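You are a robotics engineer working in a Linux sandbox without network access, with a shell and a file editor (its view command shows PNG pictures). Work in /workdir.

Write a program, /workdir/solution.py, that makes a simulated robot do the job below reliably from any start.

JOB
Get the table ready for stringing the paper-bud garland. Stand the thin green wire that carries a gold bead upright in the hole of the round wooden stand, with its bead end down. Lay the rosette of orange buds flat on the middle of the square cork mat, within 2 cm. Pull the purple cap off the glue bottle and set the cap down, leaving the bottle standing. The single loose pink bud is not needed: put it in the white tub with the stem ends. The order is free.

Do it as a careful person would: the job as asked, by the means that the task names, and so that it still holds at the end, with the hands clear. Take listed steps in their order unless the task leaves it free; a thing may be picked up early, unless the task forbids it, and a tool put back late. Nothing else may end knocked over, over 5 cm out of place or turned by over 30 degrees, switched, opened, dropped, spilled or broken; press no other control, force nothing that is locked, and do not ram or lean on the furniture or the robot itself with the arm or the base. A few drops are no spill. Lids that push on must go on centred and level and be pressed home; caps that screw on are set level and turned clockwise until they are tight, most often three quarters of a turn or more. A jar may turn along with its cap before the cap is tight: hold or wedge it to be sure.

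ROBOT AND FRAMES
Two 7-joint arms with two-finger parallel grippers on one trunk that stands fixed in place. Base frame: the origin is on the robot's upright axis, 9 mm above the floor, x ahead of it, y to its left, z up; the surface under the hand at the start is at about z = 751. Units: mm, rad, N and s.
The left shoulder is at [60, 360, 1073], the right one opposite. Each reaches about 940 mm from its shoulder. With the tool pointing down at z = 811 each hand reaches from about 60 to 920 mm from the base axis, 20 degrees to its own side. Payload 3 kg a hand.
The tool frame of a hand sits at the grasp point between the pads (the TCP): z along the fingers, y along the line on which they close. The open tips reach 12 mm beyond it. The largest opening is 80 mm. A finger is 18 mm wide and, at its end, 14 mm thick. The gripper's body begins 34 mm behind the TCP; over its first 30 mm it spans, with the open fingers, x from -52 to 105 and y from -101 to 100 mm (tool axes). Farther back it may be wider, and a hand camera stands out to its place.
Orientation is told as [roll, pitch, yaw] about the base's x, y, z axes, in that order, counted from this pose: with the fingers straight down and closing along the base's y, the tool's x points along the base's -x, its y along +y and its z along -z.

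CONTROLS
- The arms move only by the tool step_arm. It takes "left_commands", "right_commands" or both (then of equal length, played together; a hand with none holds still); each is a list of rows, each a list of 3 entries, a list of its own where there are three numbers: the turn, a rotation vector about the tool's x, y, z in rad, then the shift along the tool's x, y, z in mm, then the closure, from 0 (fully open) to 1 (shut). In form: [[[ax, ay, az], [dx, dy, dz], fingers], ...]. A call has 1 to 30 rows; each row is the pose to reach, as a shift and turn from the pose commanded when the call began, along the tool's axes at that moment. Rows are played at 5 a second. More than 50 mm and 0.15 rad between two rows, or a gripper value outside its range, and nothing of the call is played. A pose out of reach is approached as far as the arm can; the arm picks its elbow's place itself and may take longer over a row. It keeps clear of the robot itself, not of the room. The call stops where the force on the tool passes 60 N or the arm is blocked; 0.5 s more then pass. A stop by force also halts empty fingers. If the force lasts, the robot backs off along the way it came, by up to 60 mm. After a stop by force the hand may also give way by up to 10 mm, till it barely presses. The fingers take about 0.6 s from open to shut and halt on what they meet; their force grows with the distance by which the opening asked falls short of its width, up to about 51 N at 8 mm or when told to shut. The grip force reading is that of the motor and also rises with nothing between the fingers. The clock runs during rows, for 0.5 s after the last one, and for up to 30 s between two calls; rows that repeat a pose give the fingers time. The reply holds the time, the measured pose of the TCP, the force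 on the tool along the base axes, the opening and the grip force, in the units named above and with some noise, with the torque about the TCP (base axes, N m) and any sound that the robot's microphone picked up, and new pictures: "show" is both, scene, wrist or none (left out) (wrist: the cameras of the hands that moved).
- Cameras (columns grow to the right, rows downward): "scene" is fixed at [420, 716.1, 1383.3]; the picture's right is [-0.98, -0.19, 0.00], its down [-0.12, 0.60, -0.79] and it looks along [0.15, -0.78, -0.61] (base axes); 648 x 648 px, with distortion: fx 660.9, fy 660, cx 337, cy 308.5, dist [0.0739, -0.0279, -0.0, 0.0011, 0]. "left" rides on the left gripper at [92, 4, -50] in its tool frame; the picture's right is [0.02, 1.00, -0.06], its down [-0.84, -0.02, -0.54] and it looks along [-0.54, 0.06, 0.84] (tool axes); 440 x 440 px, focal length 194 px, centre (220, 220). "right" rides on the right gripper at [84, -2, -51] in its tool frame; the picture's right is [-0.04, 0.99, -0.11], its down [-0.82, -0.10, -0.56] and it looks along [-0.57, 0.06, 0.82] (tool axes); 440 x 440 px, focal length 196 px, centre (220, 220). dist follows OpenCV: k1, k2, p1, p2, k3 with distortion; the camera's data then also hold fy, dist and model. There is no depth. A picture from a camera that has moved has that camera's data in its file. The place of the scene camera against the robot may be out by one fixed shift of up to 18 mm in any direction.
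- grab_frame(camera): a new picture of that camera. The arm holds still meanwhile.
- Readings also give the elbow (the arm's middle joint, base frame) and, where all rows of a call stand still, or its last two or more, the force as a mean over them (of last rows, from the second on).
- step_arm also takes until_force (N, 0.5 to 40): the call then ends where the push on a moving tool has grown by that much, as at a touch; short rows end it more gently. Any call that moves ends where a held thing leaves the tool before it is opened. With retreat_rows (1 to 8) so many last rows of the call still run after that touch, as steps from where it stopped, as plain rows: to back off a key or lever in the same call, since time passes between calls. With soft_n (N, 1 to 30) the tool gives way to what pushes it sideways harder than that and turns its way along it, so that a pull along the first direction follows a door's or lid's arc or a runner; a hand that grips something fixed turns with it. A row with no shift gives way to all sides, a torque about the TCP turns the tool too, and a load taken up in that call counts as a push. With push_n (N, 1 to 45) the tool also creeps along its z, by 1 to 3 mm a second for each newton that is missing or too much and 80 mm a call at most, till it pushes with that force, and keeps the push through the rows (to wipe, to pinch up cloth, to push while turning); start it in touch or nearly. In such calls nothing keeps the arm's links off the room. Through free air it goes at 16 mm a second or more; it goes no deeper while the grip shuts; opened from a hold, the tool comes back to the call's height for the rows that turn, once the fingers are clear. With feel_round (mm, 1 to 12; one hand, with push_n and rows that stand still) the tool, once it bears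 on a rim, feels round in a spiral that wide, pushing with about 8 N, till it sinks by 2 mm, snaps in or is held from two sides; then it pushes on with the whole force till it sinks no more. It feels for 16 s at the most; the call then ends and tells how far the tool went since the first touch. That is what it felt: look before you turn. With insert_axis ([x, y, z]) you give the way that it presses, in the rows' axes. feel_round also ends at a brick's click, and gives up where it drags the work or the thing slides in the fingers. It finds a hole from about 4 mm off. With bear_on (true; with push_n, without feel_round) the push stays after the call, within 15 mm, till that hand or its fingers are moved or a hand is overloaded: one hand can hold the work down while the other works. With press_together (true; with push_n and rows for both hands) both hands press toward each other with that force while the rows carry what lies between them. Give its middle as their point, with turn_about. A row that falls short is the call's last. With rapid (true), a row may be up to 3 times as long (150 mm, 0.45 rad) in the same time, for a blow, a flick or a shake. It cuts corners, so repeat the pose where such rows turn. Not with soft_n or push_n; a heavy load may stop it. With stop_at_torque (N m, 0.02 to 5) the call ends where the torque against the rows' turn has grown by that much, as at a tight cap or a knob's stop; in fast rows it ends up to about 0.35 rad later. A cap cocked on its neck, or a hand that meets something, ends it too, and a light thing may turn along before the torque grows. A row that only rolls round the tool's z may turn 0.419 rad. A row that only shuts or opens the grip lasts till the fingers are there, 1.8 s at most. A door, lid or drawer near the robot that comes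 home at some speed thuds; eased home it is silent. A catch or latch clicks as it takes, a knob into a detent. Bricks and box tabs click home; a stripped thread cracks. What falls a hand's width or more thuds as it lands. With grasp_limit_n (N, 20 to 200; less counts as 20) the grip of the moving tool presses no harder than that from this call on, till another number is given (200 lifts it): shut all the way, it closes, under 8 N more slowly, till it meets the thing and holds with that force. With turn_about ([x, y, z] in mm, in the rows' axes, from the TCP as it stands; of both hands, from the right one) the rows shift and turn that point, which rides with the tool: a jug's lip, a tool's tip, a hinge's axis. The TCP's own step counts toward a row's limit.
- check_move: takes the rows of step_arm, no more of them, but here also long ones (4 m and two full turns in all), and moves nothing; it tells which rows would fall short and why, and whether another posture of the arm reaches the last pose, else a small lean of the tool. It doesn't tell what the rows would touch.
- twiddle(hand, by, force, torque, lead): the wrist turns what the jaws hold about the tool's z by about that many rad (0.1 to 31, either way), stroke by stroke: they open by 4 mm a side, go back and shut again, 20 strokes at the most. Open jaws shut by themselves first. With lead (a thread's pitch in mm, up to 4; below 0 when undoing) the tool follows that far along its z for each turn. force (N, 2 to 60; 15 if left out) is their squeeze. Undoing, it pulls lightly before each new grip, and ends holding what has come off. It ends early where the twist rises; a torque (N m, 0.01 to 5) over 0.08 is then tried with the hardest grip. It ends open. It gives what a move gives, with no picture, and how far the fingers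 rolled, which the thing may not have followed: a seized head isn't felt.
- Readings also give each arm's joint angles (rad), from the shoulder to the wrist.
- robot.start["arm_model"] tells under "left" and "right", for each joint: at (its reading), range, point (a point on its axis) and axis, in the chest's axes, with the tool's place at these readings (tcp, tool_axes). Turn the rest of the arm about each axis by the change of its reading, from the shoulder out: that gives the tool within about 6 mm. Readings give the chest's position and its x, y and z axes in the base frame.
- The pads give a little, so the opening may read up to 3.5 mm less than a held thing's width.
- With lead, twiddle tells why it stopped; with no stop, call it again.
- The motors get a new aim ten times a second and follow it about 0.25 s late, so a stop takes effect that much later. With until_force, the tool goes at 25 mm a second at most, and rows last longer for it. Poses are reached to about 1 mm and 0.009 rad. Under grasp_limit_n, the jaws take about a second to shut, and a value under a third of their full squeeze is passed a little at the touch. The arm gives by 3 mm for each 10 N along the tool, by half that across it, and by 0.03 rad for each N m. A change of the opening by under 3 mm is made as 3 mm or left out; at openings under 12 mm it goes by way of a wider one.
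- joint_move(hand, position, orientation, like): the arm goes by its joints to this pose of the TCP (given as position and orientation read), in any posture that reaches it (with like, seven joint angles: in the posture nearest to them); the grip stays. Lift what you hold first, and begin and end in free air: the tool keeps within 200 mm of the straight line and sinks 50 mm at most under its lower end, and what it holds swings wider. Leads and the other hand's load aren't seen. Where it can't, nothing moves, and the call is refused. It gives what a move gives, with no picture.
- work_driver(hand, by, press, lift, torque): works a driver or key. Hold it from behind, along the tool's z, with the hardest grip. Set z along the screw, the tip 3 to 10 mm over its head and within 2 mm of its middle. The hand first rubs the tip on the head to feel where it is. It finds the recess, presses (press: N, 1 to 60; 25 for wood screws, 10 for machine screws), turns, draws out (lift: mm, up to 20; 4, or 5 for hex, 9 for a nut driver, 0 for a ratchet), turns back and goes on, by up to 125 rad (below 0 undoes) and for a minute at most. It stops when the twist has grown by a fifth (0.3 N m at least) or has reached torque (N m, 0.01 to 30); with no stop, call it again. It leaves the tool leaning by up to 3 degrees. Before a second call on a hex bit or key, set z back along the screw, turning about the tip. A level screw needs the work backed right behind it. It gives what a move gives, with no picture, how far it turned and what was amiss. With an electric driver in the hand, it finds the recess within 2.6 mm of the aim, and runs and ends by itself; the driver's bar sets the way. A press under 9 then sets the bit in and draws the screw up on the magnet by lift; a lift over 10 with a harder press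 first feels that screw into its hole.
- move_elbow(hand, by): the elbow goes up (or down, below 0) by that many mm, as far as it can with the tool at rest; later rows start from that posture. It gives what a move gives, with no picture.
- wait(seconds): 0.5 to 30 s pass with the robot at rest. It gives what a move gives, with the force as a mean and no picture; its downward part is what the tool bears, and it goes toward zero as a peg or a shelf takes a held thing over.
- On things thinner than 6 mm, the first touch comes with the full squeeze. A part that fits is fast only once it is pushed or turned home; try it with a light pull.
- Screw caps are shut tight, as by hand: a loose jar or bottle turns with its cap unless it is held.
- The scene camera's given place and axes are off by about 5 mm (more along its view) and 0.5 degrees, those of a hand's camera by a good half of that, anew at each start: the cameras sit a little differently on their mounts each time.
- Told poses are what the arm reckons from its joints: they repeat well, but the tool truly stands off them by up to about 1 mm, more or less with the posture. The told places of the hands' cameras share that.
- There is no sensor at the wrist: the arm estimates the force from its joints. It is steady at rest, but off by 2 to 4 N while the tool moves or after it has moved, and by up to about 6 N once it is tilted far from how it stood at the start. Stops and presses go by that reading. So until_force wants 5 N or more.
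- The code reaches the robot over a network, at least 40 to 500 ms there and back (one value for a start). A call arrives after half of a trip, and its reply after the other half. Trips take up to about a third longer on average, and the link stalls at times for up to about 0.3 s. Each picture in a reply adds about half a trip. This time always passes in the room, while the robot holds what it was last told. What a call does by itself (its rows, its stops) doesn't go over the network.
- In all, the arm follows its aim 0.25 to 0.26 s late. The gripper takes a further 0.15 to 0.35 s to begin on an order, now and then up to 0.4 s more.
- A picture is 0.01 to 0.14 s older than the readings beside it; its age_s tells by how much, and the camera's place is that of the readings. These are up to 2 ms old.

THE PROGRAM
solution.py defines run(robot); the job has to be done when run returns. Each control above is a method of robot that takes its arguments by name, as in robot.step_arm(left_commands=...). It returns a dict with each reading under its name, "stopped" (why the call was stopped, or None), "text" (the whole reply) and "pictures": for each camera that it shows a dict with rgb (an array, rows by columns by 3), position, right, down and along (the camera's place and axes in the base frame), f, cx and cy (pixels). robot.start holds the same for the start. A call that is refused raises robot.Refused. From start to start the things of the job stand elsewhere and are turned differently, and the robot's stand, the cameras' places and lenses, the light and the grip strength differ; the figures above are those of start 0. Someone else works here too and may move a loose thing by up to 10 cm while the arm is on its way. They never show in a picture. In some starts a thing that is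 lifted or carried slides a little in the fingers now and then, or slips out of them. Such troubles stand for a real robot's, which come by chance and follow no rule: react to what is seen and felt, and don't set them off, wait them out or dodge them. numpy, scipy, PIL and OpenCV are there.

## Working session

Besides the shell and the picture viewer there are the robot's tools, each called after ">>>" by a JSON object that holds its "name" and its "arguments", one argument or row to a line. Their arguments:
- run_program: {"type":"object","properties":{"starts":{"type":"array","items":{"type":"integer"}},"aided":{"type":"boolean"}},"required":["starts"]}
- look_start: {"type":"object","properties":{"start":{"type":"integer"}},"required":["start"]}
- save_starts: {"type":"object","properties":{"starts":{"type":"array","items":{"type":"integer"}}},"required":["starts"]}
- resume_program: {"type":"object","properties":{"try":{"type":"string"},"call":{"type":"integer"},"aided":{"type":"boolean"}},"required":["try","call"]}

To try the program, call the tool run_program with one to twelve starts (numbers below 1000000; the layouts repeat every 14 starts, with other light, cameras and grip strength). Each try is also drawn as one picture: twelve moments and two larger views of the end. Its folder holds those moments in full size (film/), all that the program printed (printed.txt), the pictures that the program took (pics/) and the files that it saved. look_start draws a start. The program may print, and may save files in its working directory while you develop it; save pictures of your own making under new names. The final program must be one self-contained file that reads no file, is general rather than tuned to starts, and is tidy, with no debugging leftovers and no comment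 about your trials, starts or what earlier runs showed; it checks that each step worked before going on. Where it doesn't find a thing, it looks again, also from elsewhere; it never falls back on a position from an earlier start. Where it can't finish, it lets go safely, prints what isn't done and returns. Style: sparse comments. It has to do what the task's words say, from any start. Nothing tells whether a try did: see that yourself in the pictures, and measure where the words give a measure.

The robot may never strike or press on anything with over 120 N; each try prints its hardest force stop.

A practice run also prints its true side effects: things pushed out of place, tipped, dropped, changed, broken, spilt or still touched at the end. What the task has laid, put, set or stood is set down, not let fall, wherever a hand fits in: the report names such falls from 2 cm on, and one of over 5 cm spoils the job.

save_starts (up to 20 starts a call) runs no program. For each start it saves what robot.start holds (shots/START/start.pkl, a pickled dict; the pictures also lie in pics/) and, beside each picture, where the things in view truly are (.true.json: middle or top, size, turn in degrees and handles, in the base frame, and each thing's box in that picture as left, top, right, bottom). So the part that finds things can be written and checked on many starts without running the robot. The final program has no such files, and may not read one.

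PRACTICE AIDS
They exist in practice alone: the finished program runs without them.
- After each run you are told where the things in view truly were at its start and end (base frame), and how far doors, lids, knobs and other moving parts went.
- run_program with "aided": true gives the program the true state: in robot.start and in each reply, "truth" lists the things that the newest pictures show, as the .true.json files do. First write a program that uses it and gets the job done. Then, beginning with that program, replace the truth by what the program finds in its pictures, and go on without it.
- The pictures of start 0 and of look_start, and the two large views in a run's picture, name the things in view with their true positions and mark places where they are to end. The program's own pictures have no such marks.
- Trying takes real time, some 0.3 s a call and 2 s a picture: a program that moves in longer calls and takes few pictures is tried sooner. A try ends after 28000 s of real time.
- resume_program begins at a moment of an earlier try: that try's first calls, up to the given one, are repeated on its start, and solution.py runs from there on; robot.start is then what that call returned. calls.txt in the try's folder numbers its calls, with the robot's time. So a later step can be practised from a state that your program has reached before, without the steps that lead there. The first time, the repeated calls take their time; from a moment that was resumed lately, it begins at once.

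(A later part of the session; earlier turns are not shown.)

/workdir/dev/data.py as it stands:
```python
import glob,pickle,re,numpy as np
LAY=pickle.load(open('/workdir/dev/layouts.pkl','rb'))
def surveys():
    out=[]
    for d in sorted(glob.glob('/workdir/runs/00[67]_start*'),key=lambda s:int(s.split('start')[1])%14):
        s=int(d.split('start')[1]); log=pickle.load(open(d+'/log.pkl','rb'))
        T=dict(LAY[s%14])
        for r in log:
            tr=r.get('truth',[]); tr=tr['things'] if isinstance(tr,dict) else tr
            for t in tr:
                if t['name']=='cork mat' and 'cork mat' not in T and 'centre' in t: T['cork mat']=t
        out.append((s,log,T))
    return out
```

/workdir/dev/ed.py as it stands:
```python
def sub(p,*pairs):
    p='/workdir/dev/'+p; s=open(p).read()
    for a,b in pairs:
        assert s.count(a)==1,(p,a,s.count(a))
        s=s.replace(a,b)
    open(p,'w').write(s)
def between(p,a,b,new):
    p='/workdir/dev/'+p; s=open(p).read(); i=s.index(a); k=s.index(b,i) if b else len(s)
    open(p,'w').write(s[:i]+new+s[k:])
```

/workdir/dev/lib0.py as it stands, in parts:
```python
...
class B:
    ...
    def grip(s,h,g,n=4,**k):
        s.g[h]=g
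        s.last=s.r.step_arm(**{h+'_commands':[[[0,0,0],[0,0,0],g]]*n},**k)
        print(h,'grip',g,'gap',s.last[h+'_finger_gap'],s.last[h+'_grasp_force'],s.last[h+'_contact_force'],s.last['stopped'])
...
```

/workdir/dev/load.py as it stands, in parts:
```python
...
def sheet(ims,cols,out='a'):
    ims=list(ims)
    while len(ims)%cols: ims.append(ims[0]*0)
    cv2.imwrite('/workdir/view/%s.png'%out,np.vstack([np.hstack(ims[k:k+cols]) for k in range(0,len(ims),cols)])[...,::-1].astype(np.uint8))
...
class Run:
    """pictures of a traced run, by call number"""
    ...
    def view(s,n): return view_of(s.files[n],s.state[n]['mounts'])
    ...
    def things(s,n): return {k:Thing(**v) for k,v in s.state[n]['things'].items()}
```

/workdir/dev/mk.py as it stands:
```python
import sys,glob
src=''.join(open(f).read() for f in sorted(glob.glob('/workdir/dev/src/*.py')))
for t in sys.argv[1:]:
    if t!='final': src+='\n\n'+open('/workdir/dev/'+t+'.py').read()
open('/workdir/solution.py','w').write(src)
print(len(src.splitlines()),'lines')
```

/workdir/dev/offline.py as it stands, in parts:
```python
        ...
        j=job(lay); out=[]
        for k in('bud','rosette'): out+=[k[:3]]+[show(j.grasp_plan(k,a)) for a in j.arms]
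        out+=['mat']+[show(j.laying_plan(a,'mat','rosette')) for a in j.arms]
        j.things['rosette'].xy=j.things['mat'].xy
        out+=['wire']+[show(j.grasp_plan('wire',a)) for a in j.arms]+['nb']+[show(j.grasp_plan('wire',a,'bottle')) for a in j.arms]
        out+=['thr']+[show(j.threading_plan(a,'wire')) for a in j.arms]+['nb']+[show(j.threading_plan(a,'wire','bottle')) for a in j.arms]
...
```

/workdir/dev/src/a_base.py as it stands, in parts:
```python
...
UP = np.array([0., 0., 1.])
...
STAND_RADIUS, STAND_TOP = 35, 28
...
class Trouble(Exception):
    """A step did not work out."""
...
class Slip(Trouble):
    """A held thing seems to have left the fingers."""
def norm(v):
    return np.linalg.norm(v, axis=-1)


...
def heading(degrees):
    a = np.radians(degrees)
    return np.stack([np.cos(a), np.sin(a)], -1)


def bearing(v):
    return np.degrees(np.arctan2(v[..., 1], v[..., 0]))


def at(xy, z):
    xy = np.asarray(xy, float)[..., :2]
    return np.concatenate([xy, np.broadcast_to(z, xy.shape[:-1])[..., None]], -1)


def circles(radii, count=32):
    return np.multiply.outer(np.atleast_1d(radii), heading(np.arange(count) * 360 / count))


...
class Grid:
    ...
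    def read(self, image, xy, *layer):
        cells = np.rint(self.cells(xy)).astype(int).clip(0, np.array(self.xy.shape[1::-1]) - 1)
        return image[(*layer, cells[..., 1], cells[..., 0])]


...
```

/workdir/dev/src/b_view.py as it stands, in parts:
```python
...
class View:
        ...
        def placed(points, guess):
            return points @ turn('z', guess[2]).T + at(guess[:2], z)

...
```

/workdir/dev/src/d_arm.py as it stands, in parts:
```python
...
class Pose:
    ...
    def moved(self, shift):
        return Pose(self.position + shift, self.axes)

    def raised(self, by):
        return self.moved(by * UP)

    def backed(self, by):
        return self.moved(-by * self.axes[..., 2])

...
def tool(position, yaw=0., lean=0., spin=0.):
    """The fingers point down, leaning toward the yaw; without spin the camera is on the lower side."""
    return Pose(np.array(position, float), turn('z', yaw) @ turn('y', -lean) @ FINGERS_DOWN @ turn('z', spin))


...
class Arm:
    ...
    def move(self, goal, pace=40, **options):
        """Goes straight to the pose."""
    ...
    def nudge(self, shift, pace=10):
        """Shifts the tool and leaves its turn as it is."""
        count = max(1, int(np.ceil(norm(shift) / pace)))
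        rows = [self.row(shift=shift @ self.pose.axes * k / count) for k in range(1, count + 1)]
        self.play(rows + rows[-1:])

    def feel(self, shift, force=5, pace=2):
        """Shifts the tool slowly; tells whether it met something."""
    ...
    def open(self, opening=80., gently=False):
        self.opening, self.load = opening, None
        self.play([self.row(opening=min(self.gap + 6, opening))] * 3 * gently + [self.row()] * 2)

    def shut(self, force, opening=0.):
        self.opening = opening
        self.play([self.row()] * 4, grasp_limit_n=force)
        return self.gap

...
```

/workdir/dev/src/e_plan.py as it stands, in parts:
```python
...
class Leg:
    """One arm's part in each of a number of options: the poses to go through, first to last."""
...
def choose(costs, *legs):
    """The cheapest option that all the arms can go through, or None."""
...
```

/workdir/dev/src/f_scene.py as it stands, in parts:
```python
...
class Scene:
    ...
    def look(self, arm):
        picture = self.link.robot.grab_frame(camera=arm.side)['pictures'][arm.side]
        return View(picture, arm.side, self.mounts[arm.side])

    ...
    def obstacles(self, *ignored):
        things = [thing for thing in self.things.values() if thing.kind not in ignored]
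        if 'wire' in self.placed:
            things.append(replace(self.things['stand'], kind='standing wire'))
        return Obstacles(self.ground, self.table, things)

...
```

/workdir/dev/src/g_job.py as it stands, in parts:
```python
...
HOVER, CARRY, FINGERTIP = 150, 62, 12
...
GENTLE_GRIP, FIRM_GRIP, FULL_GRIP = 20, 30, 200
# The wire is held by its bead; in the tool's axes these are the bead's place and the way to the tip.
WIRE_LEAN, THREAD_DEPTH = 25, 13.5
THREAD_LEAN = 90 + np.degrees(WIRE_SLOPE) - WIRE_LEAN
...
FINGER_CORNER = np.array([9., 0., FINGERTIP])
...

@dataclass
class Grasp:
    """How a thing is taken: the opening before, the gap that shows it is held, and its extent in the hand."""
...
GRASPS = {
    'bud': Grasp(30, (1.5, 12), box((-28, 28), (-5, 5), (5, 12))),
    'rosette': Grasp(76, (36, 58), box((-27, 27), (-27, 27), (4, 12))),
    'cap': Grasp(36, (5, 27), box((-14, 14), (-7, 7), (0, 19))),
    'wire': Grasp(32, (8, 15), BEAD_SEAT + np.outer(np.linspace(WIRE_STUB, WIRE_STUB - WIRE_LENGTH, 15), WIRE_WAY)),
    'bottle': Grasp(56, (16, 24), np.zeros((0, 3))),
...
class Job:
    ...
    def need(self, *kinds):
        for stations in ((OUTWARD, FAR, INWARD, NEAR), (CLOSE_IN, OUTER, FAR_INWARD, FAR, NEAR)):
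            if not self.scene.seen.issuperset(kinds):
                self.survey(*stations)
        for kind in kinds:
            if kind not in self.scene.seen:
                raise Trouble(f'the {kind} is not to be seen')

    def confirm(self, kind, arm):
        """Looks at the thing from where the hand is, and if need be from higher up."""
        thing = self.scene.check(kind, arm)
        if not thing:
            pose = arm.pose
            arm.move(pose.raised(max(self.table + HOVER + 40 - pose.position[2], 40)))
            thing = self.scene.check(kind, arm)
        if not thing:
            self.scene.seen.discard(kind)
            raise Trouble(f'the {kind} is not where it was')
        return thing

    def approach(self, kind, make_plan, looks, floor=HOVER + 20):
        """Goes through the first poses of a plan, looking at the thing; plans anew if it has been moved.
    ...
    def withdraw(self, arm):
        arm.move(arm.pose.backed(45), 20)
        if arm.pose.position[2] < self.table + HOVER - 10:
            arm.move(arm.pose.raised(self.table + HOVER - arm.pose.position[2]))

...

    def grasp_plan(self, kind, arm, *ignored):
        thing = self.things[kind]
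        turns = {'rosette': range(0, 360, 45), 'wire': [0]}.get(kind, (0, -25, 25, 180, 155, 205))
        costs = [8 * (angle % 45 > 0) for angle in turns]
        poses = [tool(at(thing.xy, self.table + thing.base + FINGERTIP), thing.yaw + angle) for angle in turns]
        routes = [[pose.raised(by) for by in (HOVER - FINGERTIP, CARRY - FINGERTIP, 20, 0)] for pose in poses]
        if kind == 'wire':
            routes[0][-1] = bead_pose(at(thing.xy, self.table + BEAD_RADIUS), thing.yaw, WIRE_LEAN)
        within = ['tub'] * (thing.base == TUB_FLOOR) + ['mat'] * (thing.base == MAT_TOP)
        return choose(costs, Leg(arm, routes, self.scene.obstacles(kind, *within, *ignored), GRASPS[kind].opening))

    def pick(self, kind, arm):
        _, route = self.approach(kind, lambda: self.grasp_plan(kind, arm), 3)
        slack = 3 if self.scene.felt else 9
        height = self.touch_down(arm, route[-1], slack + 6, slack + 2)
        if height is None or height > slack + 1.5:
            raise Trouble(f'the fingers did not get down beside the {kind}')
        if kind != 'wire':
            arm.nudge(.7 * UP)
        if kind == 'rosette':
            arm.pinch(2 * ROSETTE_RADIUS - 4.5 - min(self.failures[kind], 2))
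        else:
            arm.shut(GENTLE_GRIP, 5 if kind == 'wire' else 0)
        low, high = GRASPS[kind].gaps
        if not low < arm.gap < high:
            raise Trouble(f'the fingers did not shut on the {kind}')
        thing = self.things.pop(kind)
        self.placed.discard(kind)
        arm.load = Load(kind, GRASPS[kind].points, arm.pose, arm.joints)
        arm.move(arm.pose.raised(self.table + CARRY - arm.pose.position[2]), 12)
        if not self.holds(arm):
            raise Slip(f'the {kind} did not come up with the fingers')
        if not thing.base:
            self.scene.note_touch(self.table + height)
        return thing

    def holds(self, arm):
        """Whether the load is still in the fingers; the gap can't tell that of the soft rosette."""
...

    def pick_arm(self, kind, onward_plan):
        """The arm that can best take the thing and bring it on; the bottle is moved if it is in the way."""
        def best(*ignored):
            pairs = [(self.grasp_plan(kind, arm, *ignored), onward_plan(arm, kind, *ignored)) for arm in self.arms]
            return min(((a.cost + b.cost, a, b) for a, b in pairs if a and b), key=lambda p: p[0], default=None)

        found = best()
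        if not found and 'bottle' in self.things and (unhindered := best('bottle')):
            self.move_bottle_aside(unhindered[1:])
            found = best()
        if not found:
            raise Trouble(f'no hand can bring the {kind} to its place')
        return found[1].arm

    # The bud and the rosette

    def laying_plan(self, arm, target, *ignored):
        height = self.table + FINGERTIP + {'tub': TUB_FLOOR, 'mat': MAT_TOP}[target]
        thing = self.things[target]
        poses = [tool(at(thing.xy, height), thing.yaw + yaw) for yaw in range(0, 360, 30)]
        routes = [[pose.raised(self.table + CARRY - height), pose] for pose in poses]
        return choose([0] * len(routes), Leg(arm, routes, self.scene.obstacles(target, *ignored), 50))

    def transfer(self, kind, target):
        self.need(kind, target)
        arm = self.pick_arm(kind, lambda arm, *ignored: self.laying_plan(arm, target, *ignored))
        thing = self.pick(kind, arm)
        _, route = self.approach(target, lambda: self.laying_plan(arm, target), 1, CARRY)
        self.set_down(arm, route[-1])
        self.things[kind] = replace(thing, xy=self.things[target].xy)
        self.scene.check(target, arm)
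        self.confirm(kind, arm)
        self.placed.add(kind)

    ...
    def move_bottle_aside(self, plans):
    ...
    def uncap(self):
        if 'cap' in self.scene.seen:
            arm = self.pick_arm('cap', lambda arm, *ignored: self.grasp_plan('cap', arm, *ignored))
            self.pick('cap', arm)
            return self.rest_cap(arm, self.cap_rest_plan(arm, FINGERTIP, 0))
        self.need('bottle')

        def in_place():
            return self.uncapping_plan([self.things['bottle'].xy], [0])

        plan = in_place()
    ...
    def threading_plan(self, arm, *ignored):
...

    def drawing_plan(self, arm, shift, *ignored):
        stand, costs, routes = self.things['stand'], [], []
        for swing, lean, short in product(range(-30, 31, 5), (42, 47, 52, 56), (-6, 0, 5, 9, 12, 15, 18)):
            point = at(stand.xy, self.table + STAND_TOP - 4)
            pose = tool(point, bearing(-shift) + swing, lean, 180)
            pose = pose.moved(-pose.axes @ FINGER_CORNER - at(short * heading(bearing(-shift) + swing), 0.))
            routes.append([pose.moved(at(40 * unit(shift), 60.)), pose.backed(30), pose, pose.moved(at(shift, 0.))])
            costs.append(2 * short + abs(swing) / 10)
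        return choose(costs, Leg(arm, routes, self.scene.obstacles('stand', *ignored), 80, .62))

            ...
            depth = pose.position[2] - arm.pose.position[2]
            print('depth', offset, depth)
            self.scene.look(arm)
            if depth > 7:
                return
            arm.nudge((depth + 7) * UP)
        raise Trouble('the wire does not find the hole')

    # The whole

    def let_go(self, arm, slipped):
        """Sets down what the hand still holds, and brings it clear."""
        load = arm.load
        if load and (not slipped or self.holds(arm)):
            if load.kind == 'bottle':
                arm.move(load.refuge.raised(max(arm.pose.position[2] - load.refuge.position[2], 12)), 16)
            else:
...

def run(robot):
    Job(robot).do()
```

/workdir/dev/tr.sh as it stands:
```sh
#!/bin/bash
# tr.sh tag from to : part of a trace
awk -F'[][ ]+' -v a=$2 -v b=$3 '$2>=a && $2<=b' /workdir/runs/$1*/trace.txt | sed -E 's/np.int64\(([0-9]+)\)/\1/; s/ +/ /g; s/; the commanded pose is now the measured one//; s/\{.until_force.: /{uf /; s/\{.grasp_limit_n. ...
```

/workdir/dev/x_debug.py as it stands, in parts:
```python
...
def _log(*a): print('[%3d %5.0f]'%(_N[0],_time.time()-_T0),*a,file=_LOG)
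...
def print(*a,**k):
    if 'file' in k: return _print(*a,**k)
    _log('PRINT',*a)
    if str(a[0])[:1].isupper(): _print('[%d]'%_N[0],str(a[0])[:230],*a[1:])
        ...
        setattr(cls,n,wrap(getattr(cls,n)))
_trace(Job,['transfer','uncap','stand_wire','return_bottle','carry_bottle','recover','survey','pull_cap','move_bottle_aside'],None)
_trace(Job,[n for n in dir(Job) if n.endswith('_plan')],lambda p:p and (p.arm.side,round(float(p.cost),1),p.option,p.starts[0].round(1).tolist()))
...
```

>>> {"name": "run_program", "arguments": {
  "starts": [4,10],
  "aided": true
}}

```text
start 4: the program ran to its end; ended at 102 s after 61 calls; force stops 0; side effects: none; picture: runs/027_start4/film.png
truly, at the start (base frame, mm): garland wire middle [486.0, 52.0, 770.0], turned -86.0 degrees; wire stand middle [915.0, 20.0, 780.0], turned -117.0 degrees; bud rosette middle [449.0, -54.0, 770.0], turned 6.0 degrees; cork mat top [690.0, -24.0, 772.0], turned -98.0 degrees; glue bottle middle [643.0, -230.0, 828.0], turned 83.0 degrees; dyed paper bud middle [601.0, 242.0, 769.0], turned -126.0 degrees; white tub middle [713.0, 152.0, 782.0], turned -90.0 degrees; glue cap middle [643.0, -230.0, 882.0], turned 83.0 degrees; awl middle [661.0, -370.0, 774.0], turned -88.0 degrees; bud rosette middle [864.0, -265.0, 774.0], turned -71.0 degrees; bud rosette middle [860.0, -199.0, 774.0], turned -88.0 degrees; cork mat middle [690.0, -24.0, 769.0], turned -95.0 degrees; medium-stemmed paper bud middle [762.0, 302.0, 774.0], turned 62.0 degrees; steel tray middle [891.0, -231.0, 773.0], turned -88.0 degrees; long-stemmed paper bud middle [782.0, 287.0, 774.0], turned -12.0 degrees; medium-stemmed paper bud middle [786.0, 294.0, 774.0], turned -32.0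 degrees
truly, at the end (base frame, mm): garland wire middle [889.0, 33.0, 841.0], turned 45.0 degrees; wire stand middle [889.0, 33.0, 780.0], turned -118.0 degrees; bud rosette middle [449.0, -54.0, 770.0], turned 6.0 degrees; cork mat top [690.0, -24.0, 772.0], turned -98.0 degrees; glue bottle middle [643.0, -230.0, 828.0], turned 83.0 degrees; dyed paper bud middle [601.0, 242.0, 769.0], turned -126.0 degrees; white tub middle [713.0, 152.0, 782.0], turned -90.0 degrees; printed card disc middle [834.0, 77.0, 767.0], turned -71.0 degrees; printed card disc middle [840.0, 51.0, 767.0], turned -77.0 degrees; white card disc middle [830.0, 46.0, 767.0], turned -97.0 degrees; printed card disc middle [814.0, 62.0, 767.0], turned -43.0 degrees; printed card disc middle [834.0, 106.0, 767.0], turned -88.0 degrees; white card disc middle [809.0, 61.0, 767.0], turned -43.0 degrees; white card disc middle [852.0, 139.0, 767.0], turned -102.0 degrees; short-stemmed paper bud middle [857.0, 247.0, 774.0], turned 124.0 degrees; short-stemmed paper bud middle [828.0, 246.0, 774.0], turned 154.0 degrees
truly, parts that move: desk fan vanes turns from 0 (shut) to 180 (open) degrees: 0 at the start, 0 to 0 on the way, 0 at the end

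start 10: the program crashed; ended at 35 s after 17 calls; force stops 0; side effects: none; picture: runs/027_start10/film.png
truly, at the start (base frame, mm): garland wire middle [479.0, 90.0, 772.0], turned -83.0 degrees; wire stand middle [938.0, 143.0, 782.0], turned 125.0 degrees; bud rosette middle [586.0, 7.0, 772.0], turned 89.0 degrees; cork mat top [687.0, 11.0, 774.0], turned -99.0 degrees; glue bottle middle [612.0, -124.0, 830.0], turned -11.0 degrees; dyed paper bud middle [568.0, 226.0, 771.0], turned 120.0 degrees; white tub middle [709.0, 190.0, 784.0], turned -74.0 degrees; glue cap middle [612.0, -124.0, 884.0], turned -11.0 degrees; awl middle [657.0, -317.0, 775.0], turned -86.0 degrees; cork mat middle [687.0, 11.0, 771.0], turned -96.0 degrees; medium-stemmed paper bud middle [735.0, 359.0, 776.0], turned 64.0 degrees; long-stemmed paper bud middle [756.0, 344.0, 775.0], turned -11.0 degrees; medium-stemmed paper bud middle [759.0, 350.0, 776.0], turned -30.0 degrees; medium-stemmed paper bud middle [748.0, 405.0, 776.0], turned -66.0 degrees; medium-stemmed paper bud middle [742.0, 431.0, 776.0], turned -36.0 degrees; short-stemmed paper bud middle [781.0, 307.0, 776.0], turned -104.0 degrees
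truly, at the end (base frame, mm): garland wire middle [479.0, 90.0, 772.0], turned -83.0 degrees; wire stand middle [955.0, 87.0, 782.0], turned 124.0 degrees; bud rosette middle [586.0, 7.0, 772.0], turned 89.0 degrees; cork mat top [687.0, 11.0, 774.0], turned -99.0 degrees; glue bottle middle [612.0, -124.0, 830.0], turned -11.0 degrees; white tub middle [709.0, 190.0, 784.0], turned -74.0 degrees; white card disc middle [854.0, 187.0, 768.0], turned -114.0 degrees; printed card disc middle [813.0, 164.0, 768.0], turned -86.0 degrees; printed card disc middle [792.0, 136.0, 768.0], turned -90.0 degrees; printed card disc middle [790.0, 145.0, 769.0], turned -96.0 degrees; white card disc middle [784.0, 105.0, 768.0], turned -80.0 degrees; white card disc middle [770.0, 138.0, 770.0], turned -86.0 degrees; printed card disc middle [761.0, 88.0, 768.0], turned -69.0 degrees; long-stemmed paper bud middle [878.0, 312.0, 776.0], turned 22.0 degrees; short-stemmed paper bud middle [832.0, 306.0, 776.0], turned 126.0 degrees; long-stemmed paper bud middle [876.0, 317.0, 775.0], turned 5.0 degrees
truly, parts that move: desk fan vanes turns from 0 (shut) to 180 (open) degrees: 0 at the start, 0 to 0 on the way, 0 at the end
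Traceback (most recent call last):
  File "solution.py", line 1582, in run
    try: j.do()
         ~~~~^^
  File "solution.py", line 1591, in _do
    self.draw_stand(arm,30*unit(arm.chain.shoulder[:2]-st.xy))
    ~~~~~~~~~~~~~~~^^^^^^^^^^^^^^^^^^^^^^^^^^^^^^^^^^^^^^^^^^^
  File "solution.py", line 1427, in draw_stand
    _, route = self.approach('stand', lambda: self.drawing_plan(arm, shift), 1)
               ~~~~~~~~~~~~~^^^^^^^^^^^^^^^^^^^^^^^^^^^^^^^^^^^^^^^^^^^^^^^^^^^
  File "solution.py", line 1094, in approach
    raise Trouble(f'the {kind} is out of reach')
<run_path>.Trouble: the stand is out of reach
```

```bash
cd /workdir
dev/tr.sh 027_start4 17 70 200 | grep -v "pic\|_plan\|locate [mtbr]" | sed -E 's/ q \[[^]]*\]//'; cat > /tmp/t2.py <<'E'
import sys; sys.path.insert(0,'/workdir/dev')
from load import *
R=Run(sys.argv[1]); ns=[int(a) for a in sys.argv[2:]] or list(R.files)[-6:]
print(ns)
sheet([R.view(n).rgb for n in ns],3)
E
cp /tmp/t2.py dev/pics.py; python dev/pics.py 027_start4
```

```text
17 < locate stand ([913.6, 19.5], 0.0, 0, 1.0) (0.1s)
18 l 4 [872.7 35.5 817.1] gap 80.0 0.0 F [2.3 0. 0. ] 
19 l 8 [892.2 28.5 795.6] gap 80.0 0.1 F [ 2.5 0.6 -0.2] 
20 l 4 {gl 20} [892.2 28.5 795.6] gap 61.3 21.8 F [ 2.7 0.4 -0.2] 
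20 truth stand [915.0, 20.0, 780.0] -118.0 0 
21 l 12 [864.9 39.9 795.7] gap 61.3 21.7 F [ 2.3 -1.2 1. ] 
21 truth stand [887.0, 32.0, 780.0] -118.0 0 
22 l 5 [863.8 39.1 795.9] gap 80.0 0.1 F [ 2.5 -0.4 0.6] 
22 truth stand [886.0, 32.0, 780.0] -118.0 0 
23 l 5 [826.5 54.9 855. ] gap 80.0 0.0 F [1.5 0.1 0.5] 
24 < locate stand ([885.4, 31.1], 0.0, 0, 1.0) (0.0s)
24 >> survey
25 l 18 [ 692.8 306.3 1085.2] gap 80.0 0.0 F [2.3 1.3 1.3] 
26 l 17 [ 400. 429.8 1089. ] gap 80.0 0.0 F [ 0.6 1. -0.4] 
27 l 8 [ 519.5 189.1 1037.2] gap 80.0 0.1 F [-1.3 0.8 -0.8] 
27 r 8 [ 520.8 -190.2 1038.2] gap 80.0 0.1 F [-0.8 -3.7 0. ] 
30 l 6 [ 719.7 170.2 1117.3] gap 80.0 0.0 F [ 0.1 1. -0.6] 
30 r 6 [ 719.6 -170.1 1118.4] gap 80.0 0.0 F [-0.7 -0.4 0.4] 
33 l 11 [ 400.1 431. 1088.4] gap 80.0 0.0 F [-0.1 -0.1 0.3] 
33 r 11 [ 400.8 -430.7 1087.5] gap 80.0 0.0 F [-0.1 -1.7 0.4] 
33 < locate stand ([886.1, 30.9], 0.0, 0, 0.96) (0.3s)
33 < locate wire ([528.0, 55.3], 5.0, 0, 1.0) (0.1s)
33 >> stand_wire
34 l 13 [529.5 55.6 918.7] gap 32.3 0.0 F [0.6 1.2 0.1] 
35 l 2 [528.1 54.3 917.9] gap 32.3 0.1 F [ 0. 2.2 -1. ] 
36 < locate wire ([527.7, 54.4], 4.0, 0, 1.0) (0.0s)
37 l 4 [527.3 55. 829.9] gap 32.3 0.0 F [ 0.1 0.4 -0.3] 
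38 < locate wire ([526.0, 54.3], 4.0, 0, 1.0) (0.1s)
39 l 2 [526.1 55.1 800.7] gap 32.3 0.1 F [-0.7 1.4 0.3] 
40 < locate wire None (0.0s)
41 l 5 [525.6 54.5 957.8] gap 32.3 0.0 F [-0.3 0.6 -0.5] 
42 < locate wire ([527.9, 54.8], 4.0, 0, 1.0) (0.0s)
43 l 5 [528.5 55.1 799.3] gap 32.3 0.0 F [ 0.4 -0.5 0.4] 
44 l 5 [526.3 54.1 798.2] gap 32.3 0.1 F [1.4 1. 0.6] 
45 l 14 {uf 5} [527.6 54.4 781. ] gap 32.3 0.0 F [ 0.4 0.9 -0.3] TOUCH
45 < touch_down left -1.8 (2.7s)
46 l 4 {gl 20} [527.7 54.4 781. ] gap 11.3 15.0 F [ 0.3 0.9 -0.2] 
47 l 6 [526.5 54.9 830. ] gap 11.3 15.0 F [1.5 1.4 0.8] 
47 truth wire [485.0, 53.0, 819.0] -86.0 93 inhand [42.3 1. -7.7]
47 < holds left 1.0 (0.0s)
48 l 12 [730. 73.9 843.3] gap 11.3 14.8 F [ 0.8 0.4 -0.1] 
48 truth wire [715.0, 37.0, 857.0] -14.0 61 inhand [41.4 -0. -7.9]
49 l 12 [859.5 87.7 870.7] gap 11.3 15.1 F [ 2.4 -0.8 -2. ] 
49 truth wire [865.0, 82.0, 912.0] 44.0 0 inhand [41.2 -0.1 -8.4]
50 l 2 [859.7 86. 870.4] gap 11.3 14.5 F [ 2.9 -0.4 -2.6] 
50 truth wire [866.0, 80.0, 912.0] 44.0 1 inhand [41.7 -0.1 -8. ]
51 < locate stand ([887.1, 31.5], 0.0, 0, 0.66) (0.1s)
52 l 5 [876.5 59.1 828.4] gap 11.3 14.8 F [ 2.5 -0.1 -0.8] 
52 truth wire [882.0, 53.0, 870.0] 45.0 0 inhand [41.6 0.3 -8.3]
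53 truth wire [883.0, 53.0, 870.0] 45.0 0 
53 PRINT hole [887.9 30.8] [887.1 31.5]
54 l 5 [881.5 36.9 824.3] gap 11.3 15.3 F [ 3.7 1.3 -1.3] 
54 truth wire [887.0, 31.0, 866.0] 44.0 0 inhand [41.7 0.2 -8.2]
55 l 11 {uf 5} [882.2 37.5 808. ] gap 11.3 15.2 F [ 3.9 -0.3 -0.4] TOUCH
55 truth wire [888.0, 31.0, 850.0] 44.0 0 inhand [42.2 0.4 -7.7]
55 truth stand [888.0, 32.0, 780.0] -118.0 0 
55 PRINT depth [0. 0.] 12.59355733411428
56 truth wire [888.0, 32.0, 850.0] 44.0 0 
57 l 5 [882.2 37.6 808. ] gap 32.3 0.0 F [ 3.8 -0.4 -0.8] 
57 truth wire [889.0, 33.0, 841.0] 45.0 0 
57 truth stand [889.0, 33.0, 780.0] -118.0 0 
59 l 4 [852.8 67.3 825. ] gap 32.3 0.1 F [ 3.2 -0.5 -1. ] 
60 l 4 [852.7 66.4 916.1] gap 32.3 0.0 F [ 3.1 0.7 -1.5] 
61 table 766.2097905823737 {'left': array([ 2.1, 3. , 2.3, 0. , -0. , 0. ]), 'right': array([ 0.3, 0.7, 1.2, 0. , 0. , -0. ])}
[42, 51, 53, 56, 58, 61]
```

View /workdir/view/a.png

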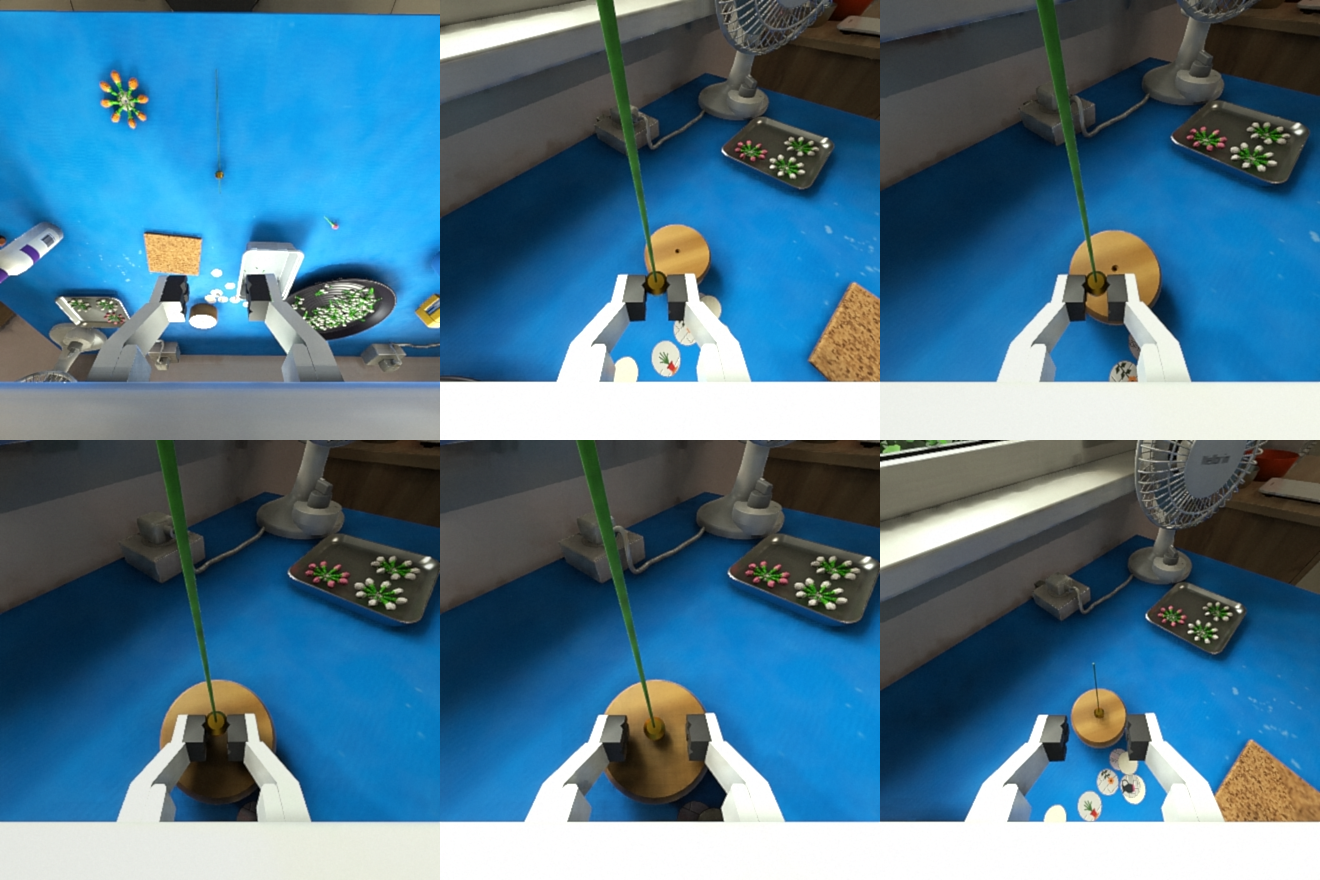

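```bash
cd /workdir && cat > /tmp/e.py <<'E'
import sys; sys.path.insert(0,'/workdir/dev')
from ed import *
between('src/g_job.py',"    def pick_arm(","    # The bud and","""    def able_arm(self, kind, *planners):
        \"\"\"The arm that can best carry out all these plans for the thing; the bottle is moved if it is in the way.\"\"\"
        def best(*ignored):
            choices = ([planner(arm, kind, *ignored) for planner in planners] for arm in self.arms)
            return min(filter(all, choices), key=lambda plans: sum(plan.cost for plan in plans), default=None)

        found = best()
        if not found and 'bottle' in self.things and (unhindered := best('bottle')):
            self.move_bottle_aside(unhindered)
            found = best()
        if not found:
            raise Trouble(f'no hand can bring the {kind} to its place')
        return found[0].arm

""")
sub('src/g_job.py',
("def grasp_plan(self, kind, arm, *ignored)","def grasp_plan(self, arm, kind, *ignored)"),
("lambda: self.grasp_plan(kind, arm), 3)","lambda: self.grasp_plan(arm, kind), 2 if kind == 'wire' else 3)"),
("self.pick_arm(kind, lambda arm, *ignored: self.laying_plan(arm, target, *ignored))","self.able_arm(kind, self.grasp_plan, lambda arm, *ignored: self.laying_plan(arm, target, *ignored))"),
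("self.pick_arm('cap', lambda arm, *ignored: self.grasp_plan('cap', arm, *ignored))","self.able_arm('cap', self.grasp_plan)"),
("""            pose = arm.pose
            arm.move(pose.raised(max(self.table + HOVER + 40 - pose.position[2], 40)))
""","""            arm.move(arm.pose.raised(max(self.table + HOVER + 50 - arm.pose.position[2], 10)))
"""),
("WIRE_LEAN, THREAD_DEPTH = 25, 13.5","WIRE_LEAN, THREAD_DEPTH, THREAD_REACH = 25, 13, 932"),
)
between('src/g_job.py',"    def drawing_plan(","    # The whole","""    def overreach(self, arm):
        return norm(at(self.things['stand'].xy, self.table + STAND_TOP) - arm.chain.shoulder) - THREAD_REACH

    def drawing_plan(self, arm, *ignored):
        \"\"\"The fingertips take the stand as near to its middle as they get.\"\"\"
        stand, costs, routes = self.things['stand'], [], []
        radial = bearing(stand.xy - arm.chain.shoulder[:2])
        back = at(-heading(radial), 0.)
        for swing, lean, short in product(range(-30, 31, 5), (36, 42, 47, 52), (-6, 0, 5, 9, 12, 15, 18, 21)):
            pose = tool(at(stand.xy - short * heading(radial + swing), self.table + STAND_TOP - 4),
                        radial + swing, lean, 180)
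            pose = pose.moved(-pose.axes @ FINGER_CORNER)
            routes.append([pose.moved(40 * back).raised(60), pose.backed(30), pose,
                           pose.moved(max(self.overreach(arm) + 6, 15) * back)])
            costs.append(2 * short + abs(swing) / 10)
        return choose(costs, Leg(arm, routes, self.scene.obstacles(*ignored), 80, least_bend=.62))

    def draw_stand_nearer(self):
        arm = self.able_arm('stand', self.drawing_plan)
        _, (hover, near, grip, drawn) = self.approach('stand', lambda: self.drawing_plan(arm, 'stand'), 1)
        arm.move(near, 15)
        arm.move(grip, 5, until_force=10)
        if not 48 < arm.shut(GENTLE_GRIP, 40) < 76:
            raise Trouble('the fingers did not shut on the stand')
        arm.nudge(drawn.position - grip.position + UP, 3)
        arm.open(gently=True)
        arm.move(hover.moved(drawn.position - grip.position), 20)
        self.confirm('stand', arm)

    def stand_wire(self):
        self.need('wire', 'stand')
        if min(map(self.overreach, self.arms)) > 0:
            return self.draw_stand_nearer()
        arm = self.able_arm('wire', self.grasp_plan, self.threading_plan)
        self.pick('wire', arm)
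        _, route = self.approach('stand', lambda: self.threading_plan(arm), 1, CARRY)
        self.thread(arm, route[1], route[2])
        arm.nudge(1.3 * UP)
        arm.open(GRASPS['wire'].opening, gently=True)
        arm.move(arm.pose.backed(45), 10)
        if not shows_wire_standing(self.scene.look(arm), self.table, self.things['stand']):
            raise Trouble('the wire does not stand')
        self.placed.add('wire')
        self.withdraw(arm)

    def wire_stands(self):
        return 'wire' in self.placed and 'wire' not in self.scene.seen

    def thread(self, arm, beside, pose):
        \"\"\"Finds the hole from close by, and probes round that place with the tip until it sinks in.\"\"\"
        arm.move(beside, 15)
        hole = find_hole(self.scene.look(arm), self.table, self.things['stand'])
        if hole is None:
            raise Trouble('the hole is not to be seen')
        pose = pose.moved(at(hole - self.things['stand'].xy, 0.))
        for offset in np.vstack([(0, 0), *circles(2, 6), *circles(4, 10)]):
            arm.move(pose.moved(at(offset, 4.)), 6)
            if not self.holds(arm):
                raise Slip('the wire has left the fingers')
            arm.feel(-UP * (THREAD_DEPTH + 8))
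            depth = pose.position[2] - arm.pose.position[2]
            if depth > 7 and self.holds(arm):
                return
            arm.nudge(max(depth + 7, 4) * UP)
        raise Trouble('the wire does not find the hole')

""")
sub('src/c_find.py',("@dataclass\nclass Kind","""def shows_wire_standing(view, table, stand):
    slopes = at(circles(np.linspace(0, .15, 12), 48).reshape(-1, 2), 1.)
    lines = at(stand.xy, table + STAND_TOP) + slopes[:, None] * np.arange(45, 105, 3.)[:, None]
    return view.read(view.green, lines).mean(1).max() > .35


@dataclass
class Kind"""))
sub('offline.py',("j.grasp_plan(k,a)","j.grasp_plan(a,k)"),("j.grasp_plan('wire',a))","j.grasp_plan(a,'wire'))"),("j.grasp_plan('wire',a,'bottle')","j.grasp_plan(a,'wire','bottle')"))
sub('x_debug.py',("def run(robot):","""_fh=find_hole
def find_hole(*a):
    r=_fh(*a); _log('  < hole',r); return r
def run(robot):"""),("'move_bottle_aside']","'move_bottle_aside','draw_stand_nearer']"))
E
python /tmp/e.py; python dev/mk.py x_debug
```

```text
1603 lines
```

>>> {"name": "run_program", "arguments": {
  "starts": [0,2,9,13],
  "aided": true
}}

```text
start 0: the program ran to its end; ended at 673 s after 379 calls; force stops 0; side effects: glue was pushed out of place; picture: runs/028_start0/film.png
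truly, at the start (base frame, mm): garland wire middle [477.0, 67.0, 755.0], turned -72.0 degrees; wire stand middle [920.0, -63.0, 765.0], turned 115.0 degrees; bud rosette middle [568.0, -71.0, 755.0], turned -78.0 degrees; cork mat top [670.0, -25.0, 757.0], turned -91.0 degrees; glue bottle middle [809.0, -97.0, 813.0], turned 62.0 degrees; dyed paper bud middle [493.0, 314.0, 754.0], turned -68.0 degrees; white tub middle [713.0, 153.0, 767.0], turned -98.0 degrees; awl middle [618.0, -356.0, 758.0], turned -92.0 degrees; glue cap middle [809.0, -97.0, 867.0], turned 62.0 degrees; bud rosette middle [827.0, -266.0, 759.0], turned -75.0 degrees; desk fan vanes middle [970.0, -326.0, 942.0], turned to 0.0 degrees (shut 0.0, open 180.0); bud rosette middle [829.0, -200.0, 759.0], turned -92.0 degrees; cork mat middle [670.0, -25.0, 754.0], turned -88.0 degrees; steel tray middle [857.0, -234.0, 758.0], turned -92.0 degrees; bud rosette middle [889.0, -203.0, 759.0], turned -58.0 degrees; medium-stemmed paper bud middle [769.0, 307.0, 759.0], turned 57.0 degrees
truly, at the end (base frame, mm): garland wire middle [477.0, 67.0, 755.0], turned -72.0 degrees; wire stand middle [952.0, -52.0, 765.0], turned 113.0 degrees; bud rosette middle [672.0, -26.0, 761.0], turned -90.0 degrees; cork mat top [670.0, -25.0, 757.0], turned -91.0 degrees; glue bottle middle [479.0, -218.0, 813.0], turned 63.0 degrees; dyed paper bud middle [720.0, 144.0, 755.0], turned -67.0 degrees; white tub middle [713.0, 153.0, 767.0], turned -98.0 degrees; glue cap middle [459.0, -320.0, 763.0], turned -78.0 degrees; awl middle [618.0, -356.0, 758.0], turned -92.0 degrees; steel dish middle [686.0, 518.0, 764.0], turned -92.0 degrees
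truly, parts that move: desk fan vanes turns from 0 (shut) to 180 (open) degrees: 0 at the start, 0 to 0 on the way, 0 at the end; thread drawer slides from 0 (shut) to 300 (open) mm: 0 at the start, 0 to 0 on the way, 0 at the end; desk fan speed dial turns from 0 (shut) to 120 (open) degrees: 0 at the start, 0 to 0 on the way, 0 at the end
[70] Could not lay the rosette on the mat: the rosette is not where it was.
[112] Could not lay the rosette on the mat: the rosette is not where it was.
[154] Could not lay the rosette on the mat: the rosette is not where it was.
[196] Could not lay the rosette on the mat: the rosette is not where it was.
[232] Could not take the cap off the bottle: the right hand stopped in row 15 (right hand): the held thing left the tool.
[261] Could not take the cap off the bottle: there is no clear way for the right hand.
[282] Could not take the cap off the bottle: there is no clear way for the left hand.
[289] Could not take the cap off the bottle: there is no clear way for the left hand.
[318] Could not stand the wire in its hole: the fingers did not shut on the stand.
[330] Could not stand the wire in its hole: no hand can bring the stand to its place.
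[337] Could not stand the wire in its hole: no hand can bring the stand to its place.
[344] Could not stand the wire in its hole: no hand can bring the stand to its place.
[351] Could not put the bottle back: the bottle is out of reach.
[358] Could not put the bottle back: the bottle is out of reach.
[365] Could not put the bottle back: the bottle is out of reach.
[372] Could not put the bottle back: the bottle is out of reach.
[379] Not done: lay the rosette on the mat; take the cap off the bottle; stand the wire in its hole; put the bottle back.

start 2: the program ran to its end; ended at 426 s after 225 calls; force stops 0; side effects: none; picture: runs/028_start2/film.png
truly, at the start (base frame, mm): garland wire middle [465.0, 61.0, 771.0], turned -105.0 degrees; wire stand middle [912.0, -39.0, 780.0], turned 3.0 degrees; bud rosette middle [372.0, -15.0, 771.0], turned 68.0 degrees; cork mat top [672.0, -60.0, 772.0], turned -114.0 degrees; glue bottle middle [717.0, -255.0, 828.0], turned -129.0 degrees; dyed paper bud middle [598.0, 367.0, 769.0], turned 126.0 degrees; white tub middle [729.0, 119.0, 782.0], turned -86.0 degrees; glue cap middle [717.0, -255.0, 882.0], turned -129.0 degrees; awl middle [639.0, -398.0, 774.0], turned -148.0 degrees; medium-stemmed paper bud middle [767.0, 271.0, 774.0], turned 55.0 degrees; long-stemmed paper bud middle [785.0, 253.0, 774.0], turned -19.0 degrees; medium-stemmed paper bud middle [789.0, 260.0, 774.0], turned -39.0 degrees; short-stemmed paper bud middle [804.0, 214.0, 775.0], turned -113.0 degrees; cork mat middle [672.0, -60.0, 769.0], turned -111.0 degrees; white card disc middle [769.0, 21.0, 767.0], turned -90.0 degrees; short-stemmed paper bud middle [825.0, 217.0, 774.0], turned -24.0 degrees
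truly, at the end (base frame, mm): garland wire middle [890.0, -50.0, 841.0], turned 138.0 degrees; wire stand middle [890.0, -50.0, 780.0], turned 2.0 degrees; bud rosette middle [673.0, -60.0, 777.0], turned 22.0 degrees; cork mat top [673.0, -60.0, 772.0], turned -114.0 degrees; glue bottle middle [717.0, -257.0, 828.0], turned -129.0 degrees; dyed paper bud middle [728.0, 132.0, 770.0], turned 93.0 degrees; white tub middle [728.0, 119.0, 782.0], turned -86.0 degrees; glue cap middle [580.0, -340.0, 778.0], turned 135.0 degrees; awl middle [640.0, -399.0, 774.0], turned -149.0 degrees; steel dish middle [691.0, 485.0, 779.0], turned -94.0 degrees
truly, parts that move: desk fan vanes turns from 0 (shut) to 180 (open) degrees: 0 at the start, 0 to 0 on the way, 0 at the end; thread drawer slides from 0 (shut) to 300 (open) mm: 0 at the start, 0 to 0 on the way, 0 at the end; desk fan speed dial turns from 0 (shut) to 120 (open) degrees: 0 at the start, 0 to 0 on the way, 0 at the end
[225] The table is ready.

start 9: the program ran to its end; ended at 380 s after 190 calls; force stops 0; side effects: none; picture: runs/028_start9/film.png
truly, at the start (base frame, mm): garland wire middle [455.0, 17.0, 764.0], turned -107.0 degrees; wire stand middle [604.0, -267.0, 774.0], turned -1.0 degrees; bud rosette middle [420.0, -132.0, 764.0], turned -96.0 degrees; cork mat top [630.0, -95.0, 766.0], turned -99.0 degrees; glue bottle middle [520.0, -74.0, 822.0], turned 98.0 degrees; dyed paper bud middle [553.0, 314.0, 763.0], turned 89.0 degrees; white tub middle [675.0, 89.0, 776.0], turned -70.0 degrees; glue cap middle [520.0, -74.0, 876.0], turned 98.0 degrees; awl middle [562.0, -418.0, 767.0], turned -95.0 degrees; desk fan vanes middle [916.0, -408.0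, 951.0], turned to 0.0 degrees (shut 0.0, open 180.0); bud rosette middle [782.0, -274.0, 768.0], turned -95.0 degrees; bud rosette middle [777.0, -340.0, 768.0], turned -78.0 degrees; cork mat middle [630.0, -95.0, 763.0], turned -96.0 degrees; steel tray middle [809.0, -310.0, 767.0], turned -95.0 degrees; medium-stemmed paper bud middle [751.0, 236.0, 768.0], turned 54.0 degrees; bud rosette middle [842.0, -281.0, 768.0], turned -61.0 degrees
truly, at the end (base frame, mm): garland wire middle [605.0, -267.0, 835.0], turned 0.0 degrees; wire stand middle [605.0, -267.0, 774.0], turned 0.0 degrees; bud rosette middle [629.0, -95.0, 770.0], turned 9.0 degrees; cork mat top [630.0, -95.0, 766.0], turned -99.0 degrees; glue bottle middle [518.0, -76.0, 822.0], turned 97.0 degrees; dyed paper bud middle [685.0, 98.0, 764.0], turned 50.0 degrees; white tub middle [675.0, 89.0, 776.0], turned -70.0 degrees; awl middle [562.0, -418.0, 767.0], turned -95.0 degrees; steel dish middle [680.0, 451.0, 773.0], turned -95.0 degrees
truly, parts that move: desk fan vanes turns from 0 (shut) to 180 (open) degrees: 0 at the start, 0 to 0 on the way, 0 at the end; thread drawer slides from 0 (shut) to 300 (open) mm: 0 at the start, 0 to 0 on the way, 0 at the end
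[190] The table is ready.

start 13: the program ran to its end; ended at 331 s after 204 calls; force stops 0; side effects: none; picture: runs/028_start13/film.png
truly, at the start (base frame, mm): garland wire middle [302.0, -11.0, 772.0], turned -79.0 degrees; wire stand middle [516.0, -205.0, 782.0], turned 60.0 degrees; bud rosette middle [345.0, -230.0, 772.0], turned 97.0 degrees; cork mat top [506.0, -81.0, 774.0], turned -92.0 degrees; glue bottle middle [807.0, -136.0, 830.0], turned -83.0 degrees; dyed paper bud middle [507.0, 204.0, 770.0], turned -50.0 degrees; white tub middle [541.0, 100.0, 784.0], turned -69.0 degrees; desk fan vanes middle [807.0, -386.0, 958.0], turned to 0.0 degrees (shut 0.0, open 180.0); medium-stemmed paper bud middle [632.0, 276.0, 775.0], turned 72.0 degrees; medium-stemmed paper bud middle [615.0, 232.0, 775.0], turned -35.0 degrees; long-stemmed paper bud middle [617.0, 289.0, 775.0], turned 132.0 degrees; medium-stemmed paper bud middle [645.0, 305.0, 778.0], turned -66.0 degrees; medium-stemmed paper bud middle [629.0, 324.0, 782.0], turned -121.0 degrees; medium-stemmed paper bud middle [654.0, 266.0, 775.0], turned -151.0 degrees; medium-stemmed paper bud middle [645.0, 278.0, 775.0], turned -131.0 degrees; long-stemmed paper bud middle [611.0, 225.0, 775.0], turned -15.0 degrees
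truly, at the end (base frame, mm): garland wire middle [517.0, -205.0, 842.0], turned 63.0 degrees; wire stand middle [516.0, -205.0, 782.0], turned 60.0 degrees; bud rosette middle [506.0, -82.0, 778.0], turned 150.0 degrees; cork mat top [506.0, -81.0, 774.0], turned -92.0 degrees; glue bottle middle [807.0, -138.0, 830.0], turned -83.0 degrees; dyed paper bud middle [546.0, 89.0, 771.0], turned -70.0 degrees; white tub middle [541.0, 100.0, 784.0], turned -69.0 degrees; awl middle [470.0, -387.0, 775.0], turned -38.0 degrees; steel dish middle [504.0, 451.0, 782.0], turned -91.0 degrees; glue cap middle [540.0, -320.0, 780.0], turned -28.0 degrees; punch button middle [652.0, 523.0, 812.0], slid to -0.0 (shut 0.0, open 8.0); medium-stemmed paper bud middle [604.0, 314.0, 775.0], turned -41.0 degrees; long-stemmed paper bud middle [614.0, 340.0, 776.0], turned -163.0 degrees; long-stemmed paper bud middle [613.0, 335.0, 776.0], turned -176.0 degrees; medium-stemmed paper bud middle [629.0, 324.0, 782.0], turned -121.0 degrees; medium-stemmed paper bud middle [608.0, 287.0, 775.0], turned -71.0 degrees
truly, parts that move: desk fan vanes turns from 0 (shut) to 180 (open) degrees: 0 at the start, 0 to 0 on the way, 0 at the end; punch button slides from 0 (shut) to 8 (open) mm: -0 at the start, -0 to -0 on the way, -0 at the end; desk fan speed dial turns from 0 (shut) to 120 (open) degrees: 0 at the start, 0 to 0 on the way, 0 at the end
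[92] Could not take the cap off the bottle: the bottle is out of reach.
[204] The table is ready.
```

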